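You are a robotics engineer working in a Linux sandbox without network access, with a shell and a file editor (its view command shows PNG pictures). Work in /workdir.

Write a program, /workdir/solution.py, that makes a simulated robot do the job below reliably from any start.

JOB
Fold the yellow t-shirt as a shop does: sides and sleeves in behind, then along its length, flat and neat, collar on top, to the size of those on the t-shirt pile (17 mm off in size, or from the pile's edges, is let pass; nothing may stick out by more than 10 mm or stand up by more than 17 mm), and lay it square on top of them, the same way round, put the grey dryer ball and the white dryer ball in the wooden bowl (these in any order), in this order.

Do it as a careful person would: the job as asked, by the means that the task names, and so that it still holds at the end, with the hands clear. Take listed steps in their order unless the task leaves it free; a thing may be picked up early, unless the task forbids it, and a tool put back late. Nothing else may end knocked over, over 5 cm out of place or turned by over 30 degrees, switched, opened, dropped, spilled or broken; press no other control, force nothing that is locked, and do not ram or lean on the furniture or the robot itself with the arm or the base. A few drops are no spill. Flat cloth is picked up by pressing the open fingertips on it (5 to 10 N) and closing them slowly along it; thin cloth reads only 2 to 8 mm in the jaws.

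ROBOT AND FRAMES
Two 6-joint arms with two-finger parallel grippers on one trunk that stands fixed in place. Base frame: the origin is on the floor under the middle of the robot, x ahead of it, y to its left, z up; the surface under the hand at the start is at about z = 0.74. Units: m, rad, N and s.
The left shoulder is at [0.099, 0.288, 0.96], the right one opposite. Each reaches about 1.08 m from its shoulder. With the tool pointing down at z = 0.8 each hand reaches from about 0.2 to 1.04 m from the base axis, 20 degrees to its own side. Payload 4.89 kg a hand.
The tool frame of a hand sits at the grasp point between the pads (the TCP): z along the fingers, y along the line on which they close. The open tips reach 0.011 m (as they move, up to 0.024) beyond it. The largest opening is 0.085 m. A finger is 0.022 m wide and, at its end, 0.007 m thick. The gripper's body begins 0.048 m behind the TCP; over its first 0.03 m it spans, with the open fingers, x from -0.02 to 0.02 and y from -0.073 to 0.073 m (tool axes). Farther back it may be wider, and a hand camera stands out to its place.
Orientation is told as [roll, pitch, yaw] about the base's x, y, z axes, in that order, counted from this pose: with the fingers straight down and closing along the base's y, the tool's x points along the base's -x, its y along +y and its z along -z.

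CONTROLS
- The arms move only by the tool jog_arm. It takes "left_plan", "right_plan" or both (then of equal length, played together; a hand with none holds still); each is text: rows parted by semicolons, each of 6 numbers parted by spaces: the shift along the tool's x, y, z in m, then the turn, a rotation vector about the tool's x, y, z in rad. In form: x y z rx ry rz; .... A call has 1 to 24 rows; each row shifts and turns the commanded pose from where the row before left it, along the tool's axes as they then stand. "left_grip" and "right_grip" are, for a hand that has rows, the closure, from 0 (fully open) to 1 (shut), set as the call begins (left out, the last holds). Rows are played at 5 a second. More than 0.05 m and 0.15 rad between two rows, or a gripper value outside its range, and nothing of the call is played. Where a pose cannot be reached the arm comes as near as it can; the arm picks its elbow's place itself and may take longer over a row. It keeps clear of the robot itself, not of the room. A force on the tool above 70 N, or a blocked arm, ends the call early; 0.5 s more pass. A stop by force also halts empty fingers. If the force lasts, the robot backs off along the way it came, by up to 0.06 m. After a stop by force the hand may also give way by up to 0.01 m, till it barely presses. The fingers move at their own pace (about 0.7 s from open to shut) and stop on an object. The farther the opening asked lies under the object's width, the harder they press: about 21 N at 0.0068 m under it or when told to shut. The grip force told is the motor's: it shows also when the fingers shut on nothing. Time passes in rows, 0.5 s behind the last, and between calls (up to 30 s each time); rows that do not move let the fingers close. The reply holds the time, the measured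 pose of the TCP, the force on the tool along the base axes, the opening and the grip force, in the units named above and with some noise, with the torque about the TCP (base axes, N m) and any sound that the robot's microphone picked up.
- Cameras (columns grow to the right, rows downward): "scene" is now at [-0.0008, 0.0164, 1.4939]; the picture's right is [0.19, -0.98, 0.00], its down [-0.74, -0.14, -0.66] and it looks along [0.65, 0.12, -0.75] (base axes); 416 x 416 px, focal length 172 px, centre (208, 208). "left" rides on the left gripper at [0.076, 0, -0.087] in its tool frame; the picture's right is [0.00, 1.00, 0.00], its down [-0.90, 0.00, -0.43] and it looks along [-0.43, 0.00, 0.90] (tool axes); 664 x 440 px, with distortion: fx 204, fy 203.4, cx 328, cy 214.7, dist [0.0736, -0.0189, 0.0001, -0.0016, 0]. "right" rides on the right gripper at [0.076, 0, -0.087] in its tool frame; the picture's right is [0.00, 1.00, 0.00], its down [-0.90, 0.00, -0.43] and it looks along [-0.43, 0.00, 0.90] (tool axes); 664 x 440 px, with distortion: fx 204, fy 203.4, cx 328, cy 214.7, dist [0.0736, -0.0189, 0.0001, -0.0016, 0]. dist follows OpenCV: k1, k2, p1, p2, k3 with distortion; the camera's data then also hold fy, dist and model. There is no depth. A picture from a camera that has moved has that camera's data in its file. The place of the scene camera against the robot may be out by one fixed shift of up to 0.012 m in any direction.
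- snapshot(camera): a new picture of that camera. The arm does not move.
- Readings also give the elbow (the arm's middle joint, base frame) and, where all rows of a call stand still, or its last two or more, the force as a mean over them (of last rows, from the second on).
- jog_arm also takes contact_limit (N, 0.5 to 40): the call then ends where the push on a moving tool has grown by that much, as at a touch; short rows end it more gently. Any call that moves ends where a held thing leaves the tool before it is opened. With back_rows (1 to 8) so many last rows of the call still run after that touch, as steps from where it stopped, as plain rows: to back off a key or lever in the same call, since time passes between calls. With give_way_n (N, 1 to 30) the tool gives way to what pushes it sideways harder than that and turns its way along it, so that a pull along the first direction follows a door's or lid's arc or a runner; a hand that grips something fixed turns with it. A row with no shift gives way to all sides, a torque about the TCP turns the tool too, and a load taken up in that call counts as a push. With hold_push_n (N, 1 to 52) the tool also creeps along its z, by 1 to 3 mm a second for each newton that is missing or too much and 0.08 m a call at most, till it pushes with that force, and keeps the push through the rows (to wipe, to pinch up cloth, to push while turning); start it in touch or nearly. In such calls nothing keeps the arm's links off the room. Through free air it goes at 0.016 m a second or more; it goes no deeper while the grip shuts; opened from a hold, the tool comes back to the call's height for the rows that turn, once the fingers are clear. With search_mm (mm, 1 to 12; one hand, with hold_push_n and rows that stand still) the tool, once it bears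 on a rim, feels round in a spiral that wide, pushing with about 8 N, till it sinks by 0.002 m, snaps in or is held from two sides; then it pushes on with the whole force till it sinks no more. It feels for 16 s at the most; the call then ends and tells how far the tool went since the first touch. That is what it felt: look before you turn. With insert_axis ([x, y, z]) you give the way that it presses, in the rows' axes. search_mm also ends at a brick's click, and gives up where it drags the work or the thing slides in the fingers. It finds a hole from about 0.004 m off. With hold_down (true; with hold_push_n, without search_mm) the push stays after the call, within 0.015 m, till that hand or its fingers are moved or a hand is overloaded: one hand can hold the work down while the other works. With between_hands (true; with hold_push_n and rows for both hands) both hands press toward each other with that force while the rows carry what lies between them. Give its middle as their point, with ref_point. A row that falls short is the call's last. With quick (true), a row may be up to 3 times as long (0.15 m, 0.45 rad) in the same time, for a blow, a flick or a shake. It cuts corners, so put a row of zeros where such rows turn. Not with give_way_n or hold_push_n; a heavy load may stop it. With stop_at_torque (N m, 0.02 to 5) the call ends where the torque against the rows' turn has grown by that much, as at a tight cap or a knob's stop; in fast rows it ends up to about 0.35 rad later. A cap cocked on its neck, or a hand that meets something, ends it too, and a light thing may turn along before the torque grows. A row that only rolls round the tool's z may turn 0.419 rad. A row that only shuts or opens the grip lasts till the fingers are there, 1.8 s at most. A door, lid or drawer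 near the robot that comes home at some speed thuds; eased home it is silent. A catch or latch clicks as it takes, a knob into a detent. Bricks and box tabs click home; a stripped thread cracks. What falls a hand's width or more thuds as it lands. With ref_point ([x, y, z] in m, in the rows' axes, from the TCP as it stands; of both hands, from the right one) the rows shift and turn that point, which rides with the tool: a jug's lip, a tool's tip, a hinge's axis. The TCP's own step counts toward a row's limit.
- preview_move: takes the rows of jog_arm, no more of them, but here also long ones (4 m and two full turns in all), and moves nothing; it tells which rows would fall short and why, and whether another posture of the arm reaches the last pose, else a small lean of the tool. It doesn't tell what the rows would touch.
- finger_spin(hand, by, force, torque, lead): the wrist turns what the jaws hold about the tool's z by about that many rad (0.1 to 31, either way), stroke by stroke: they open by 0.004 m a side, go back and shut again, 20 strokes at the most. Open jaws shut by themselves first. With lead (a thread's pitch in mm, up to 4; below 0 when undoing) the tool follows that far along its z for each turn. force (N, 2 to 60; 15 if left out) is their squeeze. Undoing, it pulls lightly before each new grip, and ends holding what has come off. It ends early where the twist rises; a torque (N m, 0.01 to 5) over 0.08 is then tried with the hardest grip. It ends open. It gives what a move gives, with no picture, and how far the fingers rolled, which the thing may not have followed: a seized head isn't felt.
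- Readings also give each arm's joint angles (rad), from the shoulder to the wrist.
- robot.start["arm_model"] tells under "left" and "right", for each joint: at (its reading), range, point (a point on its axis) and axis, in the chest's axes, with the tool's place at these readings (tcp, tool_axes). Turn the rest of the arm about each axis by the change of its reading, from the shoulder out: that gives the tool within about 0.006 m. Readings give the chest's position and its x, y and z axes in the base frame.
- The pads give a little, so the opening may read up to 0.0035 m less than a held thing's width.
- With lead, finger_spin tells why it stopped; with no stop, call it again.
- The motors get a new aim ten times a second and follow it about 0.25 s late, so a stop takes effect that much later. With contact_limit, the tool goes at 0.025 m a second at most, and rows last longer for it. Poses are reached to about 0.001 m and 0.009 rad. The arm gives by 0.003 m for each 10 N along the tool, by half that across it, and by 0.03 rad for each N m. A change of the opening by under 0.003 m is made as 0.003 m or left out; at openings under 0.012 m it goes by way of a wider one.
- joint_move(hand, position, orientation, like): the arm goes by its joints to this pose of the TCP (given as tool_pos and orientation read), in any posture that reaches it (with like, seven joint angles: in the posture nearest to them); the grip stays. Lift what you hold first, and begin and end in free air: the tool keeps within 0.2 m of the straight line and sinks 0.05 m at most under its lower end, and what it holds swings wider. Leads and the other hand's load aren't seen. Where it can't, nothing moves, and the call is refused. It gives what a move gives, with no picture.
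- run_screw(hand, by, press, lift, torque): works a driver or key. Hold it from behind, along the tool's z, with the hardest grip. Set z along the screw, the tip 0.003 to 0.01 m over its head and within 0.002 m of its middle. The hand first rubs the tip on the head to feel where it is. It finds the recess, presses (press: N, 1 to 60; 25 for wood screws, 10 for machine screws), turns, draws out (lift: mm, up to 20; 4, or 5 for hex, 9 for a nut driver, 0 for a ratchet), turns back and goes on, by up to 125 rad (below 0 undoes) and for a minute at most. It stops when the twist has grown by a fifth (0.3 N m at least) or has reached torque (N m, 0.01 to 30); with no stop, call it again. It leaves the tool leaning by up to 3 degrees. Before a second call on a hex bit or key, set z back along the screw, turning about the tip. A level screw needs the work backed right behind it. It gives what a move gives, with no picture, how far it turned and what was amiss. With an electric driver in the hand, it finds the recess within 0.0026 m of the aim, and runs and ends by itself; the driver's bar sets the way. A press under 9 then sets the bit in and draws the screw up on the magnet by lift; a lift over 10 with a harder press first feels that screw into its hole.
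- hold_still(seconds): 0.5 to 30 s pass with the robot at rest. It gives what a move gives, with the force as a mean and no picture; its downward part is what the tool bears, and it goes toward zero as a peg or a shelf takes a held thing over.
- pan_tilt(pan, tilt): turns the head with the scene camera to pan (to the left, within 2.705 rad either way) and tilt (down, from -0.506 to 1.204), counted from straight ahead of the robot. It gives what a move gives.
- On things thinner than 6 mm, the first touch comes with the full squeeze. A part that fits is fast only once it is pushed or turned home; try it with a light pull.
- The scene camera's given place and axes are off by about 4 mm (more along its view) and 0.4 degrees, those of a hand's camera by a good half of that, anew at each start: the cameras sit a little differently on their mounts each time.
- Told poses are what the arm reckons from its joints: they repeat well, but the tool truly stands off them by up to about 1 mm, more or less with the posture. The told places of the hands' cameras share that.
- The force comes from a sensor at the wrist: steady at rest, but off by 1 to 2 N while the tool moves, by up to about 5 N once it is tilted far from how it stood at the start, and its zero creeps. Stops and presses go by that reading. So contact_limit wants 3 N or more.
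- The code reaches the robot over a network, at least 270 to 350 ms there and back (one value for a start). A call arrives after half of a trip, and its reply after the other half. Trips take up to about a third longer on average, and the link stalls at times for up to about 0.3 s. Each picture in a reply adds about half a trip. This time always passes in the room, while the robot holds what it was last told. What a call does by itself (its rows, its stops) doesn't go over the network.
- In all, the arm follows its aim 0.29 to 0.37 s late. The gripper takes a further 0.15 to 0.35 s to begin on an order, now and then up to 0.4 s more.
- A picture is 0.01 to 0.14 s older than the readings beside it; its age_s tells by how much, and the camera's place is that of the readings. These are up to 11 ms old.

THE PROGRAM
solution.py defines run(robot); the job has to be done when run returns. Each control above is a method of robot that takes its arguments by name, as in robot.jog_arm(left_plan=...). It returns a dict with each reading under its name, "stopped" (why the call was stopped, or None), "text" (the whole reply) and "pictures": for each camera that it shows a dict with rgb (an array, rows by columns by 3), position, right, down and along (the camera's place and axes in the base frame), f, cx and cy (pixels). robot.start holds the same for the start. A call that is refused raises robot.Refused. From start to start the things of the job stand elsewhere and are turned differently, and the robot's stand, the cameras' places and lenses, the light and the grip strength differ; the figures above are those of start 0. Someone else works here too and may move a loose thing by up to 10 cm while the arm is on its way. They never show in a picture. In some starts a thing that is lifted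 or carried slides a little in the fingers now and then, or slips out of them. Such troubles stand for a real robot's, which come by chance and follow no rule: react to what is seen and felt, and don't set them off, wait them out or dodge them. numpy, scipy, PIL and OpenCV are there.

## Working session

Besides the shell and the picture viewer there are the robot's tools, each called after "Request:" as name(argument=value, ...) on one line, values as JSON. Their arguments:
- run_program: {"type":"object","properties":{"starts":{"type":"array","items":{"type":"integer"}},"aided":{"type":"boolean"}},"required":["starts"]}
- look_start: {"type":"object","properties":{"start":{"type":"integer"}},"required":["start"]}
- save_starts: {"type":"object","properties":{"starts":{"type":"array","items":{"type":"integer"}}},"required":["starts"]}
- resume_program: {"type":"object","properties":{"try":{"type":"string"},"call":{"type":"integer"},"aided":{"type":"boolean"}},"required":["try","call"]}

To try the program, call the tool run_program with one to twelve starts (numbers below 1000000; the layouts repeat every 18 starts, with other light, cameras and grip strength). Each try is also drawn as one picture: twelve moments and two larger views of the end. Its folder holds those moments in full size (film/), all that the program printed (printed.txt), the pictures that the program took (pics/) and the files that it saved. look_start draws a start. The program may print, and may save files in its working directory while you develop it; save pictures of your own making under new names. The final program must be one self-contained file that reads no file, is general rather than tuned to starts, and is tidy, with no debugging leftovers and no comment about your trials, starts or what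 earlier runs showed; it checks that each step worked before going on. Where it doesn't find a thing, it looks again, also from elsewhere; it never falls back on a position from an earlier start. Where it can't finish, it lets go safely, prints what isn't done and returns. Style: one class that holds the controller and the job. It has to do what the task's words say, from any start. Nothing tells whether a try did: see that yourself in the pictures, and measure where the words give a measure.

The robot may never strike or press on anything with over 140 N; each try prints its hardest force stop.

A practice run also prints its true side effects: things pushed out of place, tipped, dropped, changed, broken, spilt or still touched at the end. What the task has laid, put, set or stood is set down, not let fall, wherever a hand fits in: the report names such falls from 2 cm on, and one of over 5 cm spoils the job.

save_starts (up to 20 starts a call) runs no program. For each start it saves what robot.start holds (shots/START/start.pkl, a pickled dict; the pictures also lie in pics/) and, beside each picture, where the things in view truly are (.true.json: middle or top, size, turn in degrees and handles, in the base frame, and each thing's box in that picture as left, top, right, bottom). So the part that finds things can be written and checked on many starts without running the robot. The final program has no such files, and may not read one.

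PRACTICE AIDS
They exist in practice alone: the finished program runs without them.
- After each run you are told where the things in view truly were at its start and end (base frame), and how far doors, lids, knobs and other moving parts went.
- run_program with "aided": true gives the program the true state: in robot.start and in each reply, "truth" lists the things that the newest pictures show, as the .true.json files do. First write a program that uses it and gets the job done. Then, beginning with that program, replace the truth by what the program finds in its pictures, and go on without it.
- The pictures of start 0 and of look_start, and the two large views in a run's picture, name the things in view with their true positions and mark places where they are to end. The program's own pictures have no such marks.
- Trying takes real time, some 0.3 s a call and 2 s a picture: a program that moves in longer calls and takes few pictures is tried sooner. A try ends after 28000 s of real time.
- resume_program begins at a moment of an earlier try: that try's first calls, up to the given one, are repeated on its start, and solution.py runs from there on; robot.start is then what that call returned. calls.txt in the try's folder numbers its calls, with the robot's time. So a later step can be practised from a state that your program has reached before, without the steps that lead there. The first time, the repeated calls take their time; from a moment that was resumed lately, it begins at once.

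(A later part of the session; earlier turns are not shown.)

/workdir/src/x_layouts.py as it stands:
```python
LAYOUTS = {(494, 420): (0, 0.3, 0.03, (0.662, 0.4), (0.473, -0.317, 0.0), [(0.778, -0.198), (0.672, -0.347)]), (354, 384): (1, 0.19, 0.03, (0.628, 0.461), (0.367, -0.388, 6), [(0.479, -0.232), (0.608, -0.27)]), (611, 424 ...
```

```bash
cd /workdir; cat src/y_push.py; for s in 5 7 13 17 9 1 3 4 6 10 18 11; do echo "== $s"; grep -E "^\{|^box|^print|^beyond|CHECK|first moved" runs/023_start$s/log.txt | cut -c1-170 | head -24; done
```

```text
class Exp(Dev):
    cap = 200
    def push(self, goal, lean, height, opening, off=0.0):
        thing = self.things.pop('pile'); side = np.sign(left_of(thing.axis) @ (goal.middle - thing.middle))
        line = [(thing, 0.03, 0.1, 0.1), (thing, 0.03, height, 0.03)] + [(thing._replace(middle=thing.middle + k * (goal.middle - thing.middle), axis=unit(thing.axis + k * (goal.axis - thing.axis))), 0.0, height, 0.015) for k in (0.1, 0.4, 0.7, 1.0)] + [(goal, 0.03, height + 0.002, 0.03), (goal, 0.04, 0.13, 0.04)]
        stroke = [(at.middle + off * at.axis - side * left_of(at.axis) * (at.half[1] + gap), h, at.axis, -lean * side * left_of(at.axis), step) for at, gap, h, step in line]
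        for hand, flip in itertools.product(HANDS[::-1], (0, 1)):
            first = angle_of(stroke[0][2]); turn = wrapped(first + (flip - 0.5) * np.pi)
            legs = [Leg({hand: np.r_[place, self.table + h, turn + wrapped(angle_of(l) - first), ln]}, step, opening, 0, True) for place, h, l, ln, step in stroke]
            start = {other: self.parked(other, [thing.middle, goal.middle]) for other in HANDS} | legs[0].goals
            planned = self.plan(legs[1:], start)[0]
            if planned and self.reach(hand, start[hand], opening):
                F = []
                try:
                    for leg in planned[:5]: self.play([leg]); F.append(self.reply[hand + '_wrist_force'])
                except Halted as e: F.append(str(e)[:60])
                self.note('PUSH side %+d lean %.2f h %.3f off %.2f' % (side, lean, height, off), F)
                self.shift([hand], np.r_[-0.03 * side * left_of(goal.axis), 0.002], 0.03, opening); self.shift([hand], [0, 0, 0.12], 0.04, opening)
                break
        self.things['pile'] = goal
        self.see('pile', 0.17); p = self.things['pile']
        self.note('RESULT', (p.middle - goal.middle).round(3), round(np.degrees(angle_of(p.axis) - angle_of(goal.axis)), 1))
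    def job(self, start):
        self.find_table(); self.survey(['pile', 'bowl'], 2); self.see('pile', 0.17); home = self.things['pile']
        i = STARTS.index(start) if start in STARTS else 0
        for k in range(3):
            lean, height = VAR[(i // 2 + 2 * k + (k == 2)) % 6]
            self.push(self.pile_at(-0.42)._replace(middle=np.array([home.middle[0], -0.42])), lean, height, JAW)
            self.push(home, lean, height, JAW, -0.015)
STARTS = [7, 13, 25, 31, 43, 49, 61, 67, 79, 85, 97, 103]
VAR = [(0.45, 0.004), (0.45, 0.001), (0.25, 0.002), (0.25, 0.006), (0.45, 0.009), (0.1, 0.002)]
== 5
{'hem': (0.028, 0.004, 0.015, 0.012, 0.4), 'tilt': 0.0, 'over2': 0.008, 'tilt2': 0.0, 'bulge2': 0.7, 'side_lean': 0.1, 'tilt3': -0.3, 'drag': 0.025, 'pats': [('press', 0.
first moved [0.0116 0.0101]
CHECK 0.0025 / 0.0150 ok
== 7
{'hem': (0.028, 0.004, 0.015, 0.012, 0.4), 'tilt': -0.25, 'over2': 0.008, 'tilt2': 0.0, 'bulge2': 0.4, 'side_lean': 0.1, 'tilt3': -0.3, 'drag': 0.025, 'pats': [('out', 0.
first moved [0.0134 0.0083]
CHECK 0.0019 / 0.0150 ok
box [0.4573 0.1748] widths [0.176  0.1736] stray 0.002
CHECK 0.0020 / 0.0150 ok
box [0.224  0.1796] widths [0.1835 0.1757] stray 0.002
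print to end 0.1646 aside 0.0032
CHECK 0.0020 / 0.0120 ok
box [0.217  0.1708] widths [0.1792 0.1624] stray 0.0024
beyond far,left / near,right [[0.002, -0.0024], [-0.0064, -0.0007]] size [-0.0044 -0.003 ]
CHECK 0.0064 / 0.0110 ok
print to end 0.1574 aside 0.0045
CHECK 0.0024 / 0.0060 ok
CHECK 0.0340 / 0.0370 ok
box [0.217  0.1708] widths [0.1792 0.1624] stray 0.0024
box [0.2142 0.172 ] widths [0.1743 0.1697] stray 0.0033
beyond far,left / near,right [[-0.0071, -0.0043], [-0.0007, -0.0002]] size [-0.0078 -0.0045]
CHECK 0.0078 / 0.0110 ok
print to end 0.1610 aside 0.0063
CHECK 0.0033 / 0.0060 ok
CHECK 0.0350 / 0.0370 ok
box [0.2156 0.1717] widths [0.1754 0.168 ] stray 0.0032
box [0.226  0.1722] widths [0.1793 0.1651] stray 0.0028
== 13
{'hem': (0.028, 0.004, 0.015, 0.012, -0.2), 'tilt': 0.0, 'over2': 0.008, 'tilt2': 0.0, 'bulge2': 0.4, 'side_lean': 0.1, 'tilt3': -0.3, 'drag': 0.025, 'pats': [('press', 0
first moved [0.0207 0.0141]
CHECK 0.0016 / 0.0150 ok
box [0.4476 0.1796] widths [0.1815 0.1777] stray 0.0024
CHECK 0.0036 / 0.0150 ok
box [0.2239 0.1877] widths [0.1937 0.1817] stray 0.0019
print to end 0.1690 aside 0.0027
CHECK 0.0019 / 0.0120 ok
box [0.2174 0.1874] widths [0.1988 0.1761] stray 0.0045
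beyond far,left / near,right [[-0.0049, 0.0033], [0.0015, 0.0136]] size [-0.0034  0.0169]
CHECK 0.0169 / 0.0110 the shirt is not true to the pile
print to end 0.1585 aside -0.0008
CHECK 0.0045 / 0.0060 ok
CHECK 0.0410 / 0.0370 the folded shirt is not flat
box [0.2174 0.1874] widths [0.1988 0.1761] stray 0.0045
box [0.2164 0.1876] widths [0.1944 0.1807] stray 0.0027
beyond far,left / near,right [[-0.0168, 0.0033], [0.012, 0.0104]] size [-0.0048  0.0137]
CHECK 0.0168 / 0.0110 the shirt is not true to the pile
print to end 0.1598 aside -0.0001
CHECK 0.0027 / 0.0060 ok
CHECK 0.0360 / 0.0370 ok
box [0.2176 0.1876] widths [0.1937 0.1816] stray 0.0029
box [0.2513 0.2005] widths [0.222 0.179] stray 0.0066
box [0.251  0.1999] widths [0.2211 0.1786] stray 0.0067
== 17
{'hem': (0.028, 0.004, 0.015, 0.012, -0.2), 'tilt': -0.25, 'over2': 0.008, 'tilt2': -0.25, 'bulge2': 0.7, 'side_lean': 0.1, 'tilt3': -0.3, 'drag': 0.025, 'pats': [('half'
first moved [ 0.0115 -0.0058]
CHECK 0.0024 / 0.0150 ok
box [0.4324 0.1718] widths [0.1689 0.1746] stray 0.0025
CHECK 0.0046 / 0.0150 ok
box [0.2339 0.1901] widths [0.1892 0.1911] stray 0.0058
print to end 0.1546 aside 0.0031
CHECK 0.0058 / 0.0120 ok
box [0.2231 0.1823] widths [0.1752 0.1894] stray 0.0023
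beyond far,left / near,right [[-0.0046, 0.0186], [0.0072, 0.0063]] size [0.0026 0.0249]
CHECK 0.0249 / 0.0110 the shirt is not true to the pile
print to end 0.1366 aside 0.0064
CHECK 0.0023 / 0.0060 ok
CHECK 0.0390 / 0.0370 the folded shirt is not flat
box [0.2231 0.1823] widths [0.1752 0.1894] stray 0.0023
box [0.2213 0.1821] widths [0.1721 0.192 ] stray 0.0034
beyond far,left / near,right [[-0.0058, 0.0155], [0.0059, 0.0064]] size [0.     0.0219]
CHECK 0.0219 / 0.0110 the shirt is not true to the pile
print to end 0.1381 aside 0.0065
CHECK 0.0034 / 0.0060 ok
CHECK 0.0380 / 0.0370 the folded shirt is not flat
== 9
{'hem': (0.028, 0.004, 0.015, 0.012, 0.4), 'tilt': 0.0, 'over2': 0.008, 'tilt2': -0.25, 'bulge2': 0.7, 'side_lean': 0.1, 'tilt3': -0.3, 'drag': 0.025, 'pats': [('out', 0.
first moved [0.0172 0.0069]
CHECK 0.0020 / 0.0150 ok
box [0.4376 0.1717] widths [0.1708 0.1726] stray 0.0019
CHECK 0.0043 / 0.0150 ok
box [0.2171 0.1753] widths [0.1813 0.1694] stray 0.0011
print to end 0.1371 aside 0.0059
CHECK 0.0011 / 0.0120 ok
box [0.228 0.17 ] widths [0.1773 0.1626] stray 0.0021
beyond far,left / near,right [[0.025, -0.0048], [-0.0181, 0.0122]] size [0.007  0.0074]
CHECK 0.0250 / 0.0110 the shirt is not true to the pile
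print to end 0.1447 aside 0.0051
CHECK 0.0021 / 0.0060 ok
CHECK 0.0280 / 0.0370 ok
box [0.228 0.17 ] widths [0.1773 0.1626] stray 0.0021
box [0.2194 0.1698] widths [0.163  0.1767] stray 0.0023
beyond far,left / near,right [[0.0079, -0.0161], [-0.0095, 0.0088]] size [-0.0016 -0.0072]
CHECK 0.0161 / 0.0110 the shirt is not true to the pile
print to end 0.1525 aside 0.0012
CHECK 0.0023 / 0.0060 ok
CHECK 0.0240 / 0.0370 ok
== 1
{'hem': (0.028, 0.004, 0.015, 0.012, 0.4), 'tilt': -0.25, 'over2': 0.008, 'tilt2': -0.25, 'bulge2': 0.4, 'side_lean': 0.1, 'tilt3': -0.3, 'drag': 0.025, 'pats': [('press'
first moved [0.017  0.0092]
CHECK 0.0031 / 0.0150 ok
box [0.448  0.1722] widths [0.1718 0.1725] stray 0.0034
CHECK 0.0038 / 0.0150 ok
box [0.2193 0.1797] widths [0.1892 0.1702] stray 0.0017
print to end 0.1622 aside -0.0102
CHECK 0.0017 / 0.0120 ok
box [0.2197 0.1762] widths [0.1929 0.1595] stray 0.0027
beyond far,left / near,right [[0.0079, -0.009], [-0.0093, 0.0143]] size [-0.0013  0.0053]
CHECK 0.0143 / 0.0110 the shirt is not true to the pile
print to end 0.1583 aside -0.0092
CHECK 0.0027 / 0.0060 ok
CHECK 0.0370 / 0.0370 ok
box [0.2197 0.1762] widths [0.1929 0.1595] stray 0.0027
box [0.2192 0.1765] widths [0.1933 0.1597] stray 0.0026
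beyond far,left / near,right [[0.0069, -0.0093], [-0.0093, 0.0145]] size [-0.0024  0.0052]
CHECK 0.0145 / 0.0110 the shirt is not true to the pile
print to end 0.1579 aside -0.0096
CHECK 0.0026 / 0.0060 ok
CHECK 0.0380 / 0.0370 the folded shirt is not flat
== 3
{'hem': (0.028, 0.004, 0.015, 0.012, -0.2), 'tilt': 0.0, 'over2': 0.008, 'tilt2': 0.0, 'bulge2': 0.4, 'side_lean': 0.1, 'tilt3': -0.3, 'drag': 0.05, 'pats': [('half', 0.0
first moved [0.0137 0.0145]
CHECK 0.0028 / 0.0150 ok
box [0.442  0.1745] widths [0.1734 0.1756] stray 0.0058
CHECK 0.0058 / 0.0150 ok
box [0.2196 0.1832] widths [0.1833 0.1831] stray 0.0043
print to end 0.1653 aside -0.0022
CHECK 0.0043 / 0.0120 ok
box [0.2176 0.1821] widths [0.1857 0.1785] stray 0.003
beyond far,left / near,right [[0.0026, 0.0033], [-0.0061, 0.005]] size [-0.0035  0.0083]
CHECK 0.0083 / 0.0110 ok
print to end 0.1591 aside -0.0027
CHECK 0.0030 / 0.0060 ok
CHECK 0.0320 / 0.0370 ok
box [0.2176 0.1821] widths [0.1857 0.1785] stray 0.003
box [0.2183 0.1824] widths [0.1854 0.1793] stray 0.0032
beyond far,left / near,right [[0.0035, 0.0033], [-0.0061, 0.005]] size [-0.0026  0.0083]
CHECK 0.0083 / 0.0110 ok
print to end 0.1593 aside -0.0026
CHECK 0.0032 / 0.0060 ok
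CHECK 0.0290 / 0.0370 ok
== 4
{'hem': (0.028, 0.004, 0.015, 0.012, -0.2), 'tilt': -0.25, 'over2': 0.008, 'tilt2': 0.0, 'bulge2': 0.7, 'side_lean': 0.1, 'tilt3': -0.3, 'drag': 0.05, 'pats': [('press', 
first moved [0.0126 0.0097]
CHECK 0.0022 / 0.0150 ok
box [0.4442 0.1749] widths [0.176  0.1738] stray 0.0013
CHECK 0.0013 / 0.0150 ok
box [0.226  0.1808] widths [0.188  0.1737] stray 0.0038
print to end 0.1547 aside -0.0005
CHECK 0.0038 / 0.0120 ok
box [0.2246 0.176 ] widths [0.1835 0.1685] stray 0.0028
beyond far,left / near,right [[0.0061, 0.0131], [-0.0021, -0.0045]] size [0.004  0.0087]
CHECK 0.0131 / 0.0110 the shirt is not true to the pile
print to end 0.1460 aside 0.0020
CHECK 0.0028 / 0.0060 ok
CHECK 0.0340 / 0.0370 ok
box [0.2246 0.176 ] widths [0.1835 0.1685] stray 0.0028
box [0.225  0.1772] widths [0.1817 0.1726] stray 0.003
beyond far,left / near,right [[0.0046, 0.0104], [-0.0009, -0.0029]] size [0.0036 0.0075]
CHECK 0.0104 / 0.0110 ok
print to end 0.1468 aside 0.0016
CHECK 0.0030 / 0.0060 ok
CHECK 0.0320 / 0.0370 ok
== 6
{'hem': (0.028, 0.004, 0.015, 0.012, 0.4), 'tilt': 0.0, 'over2': 0.008, 'tilt2': 0.0, 'bulge2': 0.7, 'side_lean': 0.1, 'tilt3': -0.3, 'drag': 0.05, 'pats': [('press', 0.0
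first moved [0.0121 0.0137]
CHECK 0.0024 / 0.0150 ok
box [0.4446 0.176 ] widths [0.1751 0.1768] stray 0.0026
CHECK 0.0026 / 0.0150 ok
box [0.2296 0.1782] widths [0.1842 0.1722] stray 0.0027
print to end 0.1583 aside -0.0016
CHECK 0.0027 / 0.0120 ok
box [0.2147 0.1777] widths [0.1825 0.1729] stray 0.0031
beyond far,left / near,right [[-0.0024, 0.0092], [-0.0048, -0.0022]] size [-0.0072  0.007 ]
CHECK 0.0092 / 0.0110 ok
print to end 0.1375 aside -0.0016
CHECK 0.0031 / 0.0060 ok
CHECK 0.0300 / 0.0370 ok
box [0.2147 0.1777] widths [0.1825 0.1729] stray 0.0031
box [0.2112 0.1804] widths [0.1788 0.1819] stray 0.0032
beyond far,left / near,right [[-0.0212, 0.0071], [0.01, -0.0012]] size [-0.0112  0.0059]
CHECK 0.0212 / 0.0110 the shirt is not true to the pile
print to end 0.1363 aside -0.0032
CHECK 0.0032 / 0.0060 ok
CHECK 0.0690 / 0.0370 the folded shirt is not flat
box [0.2115 0.1786] widths [0.1772 0.1801] stray 0.0024
box [0.215 0.179] widths [0.1773 0.1808] stray 0.0028
== 10
{'hem': (0.028, 0.004, 0.015, 0.012, 0.4), 'tilt': -0.25, 'over2': 0.008, 'tilt2': -0.25, 'bulge2': 0.4, 'side_lean': 0.1, 'tilt3': -0.3, 'drag': 0.05, 'pats': [('half', 
first moved [ 0.0073 -0.    ]
CHECK 0.0028 / 0.0150 ok
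box [0.4393 0.1782] widths [0.1786 0.1778] stray 0.0025
CHECK 0.0025 / 0.0150 ok
box [0.222  0.1834] widths [0.1879 0.1789] stray 0.0024
print to end 0.1516 aside 0.0079
CHECK 0.0024 / 0.0120 ok
box [0.2126 0.1801] widths [0.1841 0.1762] stray 0.0016
beyond far,left / near,right [[0.0007, 0.0095], [-0.0102, -0.0014]] size [-0.0095  0.0081]
CHECK 0.0102 / 0.0110 ok
print to end 0.1363 aside 0.0095
CHECK 0.0016 / 0.0060 ok
CHECK 0.0270 / 0.0370 ok
box [0.2126 0.1801] widths [0.1841 0.1762] stray 0.0016
box [0.2144 0.1805] widths [0.1818 0.1792] stray 0.0021
beyond far,left / near,right [[-0.001, 0.0077], [-0.007, -0.0003]] size [-0.0079  0.0074]
CHECK 0.0079 / 0.0110 ok
print to end 0.1387 aside 0.0092
CHECK 0.0021 / 0.0060 ok
CHECK 0.0240 / 0.0370 ok
== 18
{'hem': (0.028, 0.004, 0.015, 0.012, -0.2), 'tilt': 0.0, 'over2': 0.008, 'tilt2': -0.25, 'bulge2': 0.4, 'side_lean': 0.1, 'tilt3': -0.3, 'drag': 0.05, 'pats': [('press', 
first moved [0.021  0.0158]
CHECK 0.0017 / 0.0150 ok
box [0.4428 0.1721] widths [0.1661 0.178 ] stray 0.004
CHECK 0.0040 / 0.0150 ok
box [0.2216 0.1762] widths [0.1788 0.1735] stray 0.0019
print to end 0.1499 aside -0.0123
CHECK 0.0019 / 0.0120 ok
box [0.223  0.1717] widths [0.1735 0.17  ] stray 0.0042
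beyond far,left / near,right [[0.0101, -0.0047], [-0.0081, -0.0023]] size [ 0.002 -0.007]
CHECK 0.0101 / 0.0110 ok
print to end 0.1476 aside -0.0137
CHECK 0.0057 / 0.0060 ok
CHECK 0.0330 / 0.0370 ok
box [0.223  0.1717] widths [0.1735 0.17  ] stray 0.0042
box [0.2222 0.1773] widths [0.1694 0.1851] stray 0.002
beyond far,left / near,right [[-0.0106, -0.0121], [0.0113, 0.0139]] size [0.0006 0.0018]
CHECK 0.0139 / 0.0110 the shirt is not true to the pile
print to end 0.1594 aside -0.0194
CHECK 0.0114 / 0.0060 something sticks out of the folded shirt
CHECK 0.0320 / 0.0370 ok
== 11
{'hem': (0.028, 0.004, 0.015, 0.012, -0.2), 'tilt': -0.25, 'over2': 0.008, 'tilt2': -0.25, 'bulge2': 0.7, 'side_lean': 0.1, 'tilt3': -0.3, 'drag': 0.05, 'pats': [('out', 
first moved [0.0206 0.0084]
CHECK 0.0014 / 0.0150 ok
box [0.4478 0.1738] widths [0.1692 0.1784] stray 0.0028
CHECK 0.0028 / 0.0150 ok
box [0.2321 0.1823] widths [0.182  0.1827] stray 0.0028
print to end 0.1531 aside -0.0109
CHECK 0.0028 / 0.0120 ok
box [0.2388 0.1788] widths [0.2004 0.1571] stray 0.0041
beyond far,left / near,right [[0.0119, 0.0389], [0.006, -0.004]] size [0.0179 0.035 ]
CHECK 0.0389 / 0.0110 the shirt is not true to the pile
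```

```bash
cd /workdir; python3 - <<'E'
exec(open('src/x_layouts.py').read())
for k,v in sorted(LAYOUTS.items(), key=lambda kv: kv[1][0]): print(k,v)
E
cat hdev.py; cat seen.py; cat lastpics.py; for s in 3 6; do grep -n "PAT" -B4 runs/023_start$s/log.txt | cut -c1-200 | head -12; done
```

```text
(494, 420) (0, 0.3, 0.03, (0.662, 0.4), (0.473, -0.317, 0.0), [(0.778, -0.198), (0.672, -0.347)])
(354, 384) (1, 0.19, 0.03, (0.628, 0.461), (0.367, -0.388, 6), [(0.479, -0.232), (0.608, -0.27)])
(611, 424) (2, 0.44, -0.02, (0.843, 0.452), (0.606, -0.427, 6.0), [(0.925, -0.195), (0.864, -0.4)])
(321, 374) (3, 0.19, -0.07, (0.542, 0.274), (0.379, -0.399, 2.0), [(0.693, -0.32), (0.641, -0.406)])
(574, 255) (4, 0.4, -0.08, (0.796, 0.45), (0.574, -0.441, -4.0), [(0.782, -0.323), (0.837, -0.48)])
(651, 487) (5, 0.48, 0.08, (0.896, 0.532), (0.65, -0.3, 0), [(0.928, -0.128), (0.901, -0.276)])
(354, 476) (6, 0.19, 0.03, (0.592, 0.304), (0.358, -0.367, 4.0), [(0.597, -0.302), (0.677, -0.347)])
(409, 11) (7, 0.24, -0.42, (0.577, 0.045), (0.419, -0.775, 12.0), [(0.721, -0.731), (0.624, -0.74)])
(475, 352) (8, 0.3, 0.02, (0.662, 0.345), (0.464, -0.299, 10.0), [(0.763, -0.246), (0.696, -0.382)])
(639, 383) (9, 0.45, -0.07, (0.843, 0.313), (0.62, -0.427, -9.0), [(0.948, -0.212), (0.889, -0.429)])
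(592, 344) (10, 0.4, -0.07, (0.784, 0.364), (0.563, -0.463, -2.0), [(0.855, -0.326), (0.767, -0.392)])
(578, 351) (11, 0.4, -0.03, (0.744, 0.371), (0.576, -0.378, 0.0), [(0.875, -0.294), (0.771, -0.487)])
(477, 449) (12, 0.29, 0.03, (0.694, 0.431), (0.456, -0.371, 0.0), [(0.694, -0.265), (0.758, -0.379)])
(610, -50) (13, 0.45, -0.42, (0.851, 0.019), (0.62, -0.8, 0), [(0.812, -0.723), (0.809, -0.824)])
(616, 309) (14, 0.44, -0.01, (0.839, 0.501), (0.623, -0.435, -4.0), [(0.788, -0.236), (0.906, -0.439)])
(473, 453) (15, 0.29, 0.03, (0.678, 0.358), (0.457, -0.317, 1.0), [(0.725, -0.271), (0.676, -0.406)])
(545, 489) (16, 0.35, 0.06, (0.742, 0.362), (0.516, -0.314, 0.0), [(0.84, -0.097), (0.728, -0.309)])
(735, 302) (17, 0.54, 0.0, (0.96, 0.426), (0.723, -0.332, -3.0), [(0.923, -0.341), (0.916, -0.441)])
from st2 import *
import time
def grain(p):
    g=np.log(p['rgb'].astype(np.float32).mean(2)+5); g=cv2.GaussianBlur(g,(0,0),0.7)-cv2.GaussianBlur(g,(0,0),1.8); return g/np.sqrt(cv2.GaussianBlur(g*g,(0,0),2)+1e-6)*cv2.erode(np.uint8(yellow(p['rgb'])>0),np.ones((7,7),np.uint8))
def top(pics,mid,ang,sig,k,inset,res=0.0015):
    u=heading(ang); half=PILE_HALF-inset
    g=level_grid(-half,half,res,0)[...,:2]@np.array([u,left_of(u)])+mid
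    G=[grain(p) for p in pics]; Z=np.arange(0.0,0.06,0.001); C=[]; B=lambda x:cv2.GaussianBlur(x,(0,0),sig/res)
    for z in Z:
        P=np.dstack([g,np.full(g.shape[:2],0.782+z)]); a,b=(np.nan_to_num(sample(f,p,P)) for f,p in zip(G,pics))
        C.append(B(a*b))
    C=np.array(C); H=C.argmax(0).astype(np.uint8); H[C.max(0)<0.2]=0
    H=cv2.medianBlur(H,k); return H.max(),np.median(H[H>0]),(H==0).mean()
rows=[]
for run,starts in (('021',[0,18,12,26,15,11,16,8,30]),('022',[8,26,12,30,15,33,16,2,14])):
    for s in starts:
        d=f'runs/{run}_start{s}'; P=pairs(d); Hs=hand_pics(d); L=open(d+'/log.txt').read()
        for k in P[4:]:
            t=float(re.findall(r'shirt top (\S+)',L[L.index('PIC#%d '%(k+1)):])[0])*1000-782
            pics=[load(Hs[k]),load(Hs[k+1])]; mid,ang=pile_at(d,k); t0=time.time()
            r=[top(pics,mid,ang,*a) for a in ((0.005,7,0.006),(0.007,7,0.006),(0.005,11,0.004),(0.009,7,0.006))]
            rows.append([t]+[x[0] for x in r]); print(run,s,round(t),[int(x[0]) for x in r],'median',r[1][1],'void %.2f'%r[1][2],'%.2fs'%((time.time()-t0)/4))
R=np.array(rows,float); ok=R[:,0]<45; print((R[ok,1:]-R[ok,:1]).mean(0),(R[ok,1:]-R[ok,:1]).std(0))
import sys
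from stereo import *
# seen.py RUN starts stages res cols half : stage 0 = flat shirt, 1 first side, 2 strip, 3 packet, 4 on pile ...
def seen(d):
    L=open(d+'/log.txt').read().split('\n'); out=[]; last=None; zero=0
    for l in L:
        m=re.findall(r'PIC#(\d+)',l)
        if m: last=int(m[0])
        if l=='SEEN': out.append(last)
        if l.startswith('fit'): zero=len(out)-1
    return out,zero
def pile_at(d,k):
    t=open(d+'/log.txt').read(); e=t.find('PIC#%d '%(k+1)); t=t[:e] if e>0 else t
    m=re.findall(r'folded blue t-shirt \[([^\]]*)\] (\S+)',t)[-1]
    return np.array(eval(m[0]))[:2],np.radians(float(m[1])+90)
def on_pile(path,mid,ang,half,res,z=0.797):
    pic=load(path); u=np.array([np.cos(ang),np.sin(ang)]); v=np.array([-u[1],u[0]]); s=np.arange(half,-half,-res)
    P=mid+s[:,None,None]*u+s[None,:,None]*v
    uv=project(pic,np.dstack([P,np.full(P.shape[:2],z)])).astype(np.float32)
    im=cv2.remap(pic['rgb'],uv[...,0],uv[...,1],cv2.INTER_CUBIC); c=half/res
    for a,b,col in ((0.1145,0.0945,(255,0,0)),):
        for sx in (1,-1):
            for sy in (1,-1):
                p=(int(c+sy*b/res),int(c+sx*a/res)); cv2.line(im,p,(p[0]-sy*25,p[1]),col); cv2.line(im,p,(p[0],p[1]-sx*25),col)
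    return im
if __name__=='__main__':
    run=sys.argv[1]; ims=[];L=[]; res=float(sys.argv[4]); half=float(sys.argv[6])
    for s in eval(sys.argv[2]):
        d=f'runs/{run}_start{s}'; P,z=seen(d); H=hand_pics(d)
        for st in eval(sys.argv[3]):
            if z+st>=len(P): ims.append(np.zeros((10,10,3),np.uint8)); L.append(''); continue
            k=P[z+st]
            ims.append(on_pile(H[k],*pile_at(d,k),half,res) if st>=4 else crop(H[k],half,res)); L.append('%d stage %d'%(s,st))
    mont(ims,'v/a.png',cols=int(sys.argv[5]),labels=L)
import sys,glob,re
from ortho import *; from mont import mont
def dirs(run): return sorted(glob.glob(f'runs/{run}_*'),key=lambda d:int(re.findall(r'\d+',d)[-1]))
def hand_pics(d): return sorted(p for p in glob.glob(d+'/pics/*.png') if 'scene' not in p and '/000_' not in p)
def crop(path,half=0.3,res=0.0015):
    pic=load(path); m=yellow(pic['rgb'])
    if m.sum()<10: return np.zeros((int(2*half/res),)*2+(3,),np.uint8)
    v,u=np.nonzero(m); P=on_plane(pic,np.c_[u,v][::7],0.745); c=(P.max(0)+P.min(0))/2
    return ortho(pic,c[0]-half,c[0]+half,c[1]-half,c[1]+half,res,0.745)
if __name__=='__main__':
    k=int(sys.argv[2]); D=dirs(sys.argv[1])
    mont([crop(hand_pics(d)[k]) for d in D],'v/a.png',cols=4,labels=[d[5:] for d in D])
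238-[3477] t 255.6 n5 o0.000  |l [0.257, -0.142, 0.872, -1.546, -0.006, 0.25] F0.2 w0.0 |r [0.26, -0.28, 0.872, 1.596, -0.006, 0.25] F1.5 w0.0
239-[3480] t 257.0 n2 o0.000  |l [0.257, -0.142, 0.832, -1.546, -0.006, 0.25] F0.9 w0.0 |r [0.26, -0.28, 0.832, 1.596, -0.006, 0.25] F1.4 w0.0
240-[3534] t 259.5 n7 o0.000  |l [0.257, -0.142, 0.783, -1.546, -0.006, 0.25] F8.1 w0.0 |r [0.26, -0.28, 0.783, 1.596, -0.006, 0.25] F17.2 w0.0
241-[3577] t 261.3 n4 o0.000  |l [0.257, -0.142, 0.862, -1.546, -0.006, 0.25] F0.4 w0.0 |r [0.26, -0.28, 0.862, 1.596, -0.006, 0.25] F1.0 w0.0
242:PAT press 0.012 0.0
--
249-[3583] t 263.2 n1 o0.000  |l [0.285, -0.141, 0.872, -1.546, -0.004, 0.15] F0.3 w0.0 |r [0.288, -0.28, 0.872, 1.596, -0.004, 0.15] F1.1 w0.0
250-[3586] t 264.6 n2 o0.000  |l [0.285, -0.141, 0.832, -1.546, -0.004, 0.15] F0.9 w0.0 |r [0.288, -0.28, 0.832, 1.596, -0.004, 0.15] F1.4 w0.0
251-[3647] t 267.0 n7 o0.000  |l [0.285, -0.141, 0.783, -1.546, -0.004, 0.15] F16.0 w0.0 |r [0.288, -0.28, 0.783, 1.596, -0.004, 0.15] F18.1 w0.0
252-[3674] t 268.8 n4 o0.000  |l [0.285, -0.141, 0.862, -1.546, -0.004, 0.15] F-0.4 w0.0 |r [0.288, -0.28, 0.862, 1.596, -0.004, 0.15] F0.9 w0.0
253:PAT press 0.04 0.0
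```

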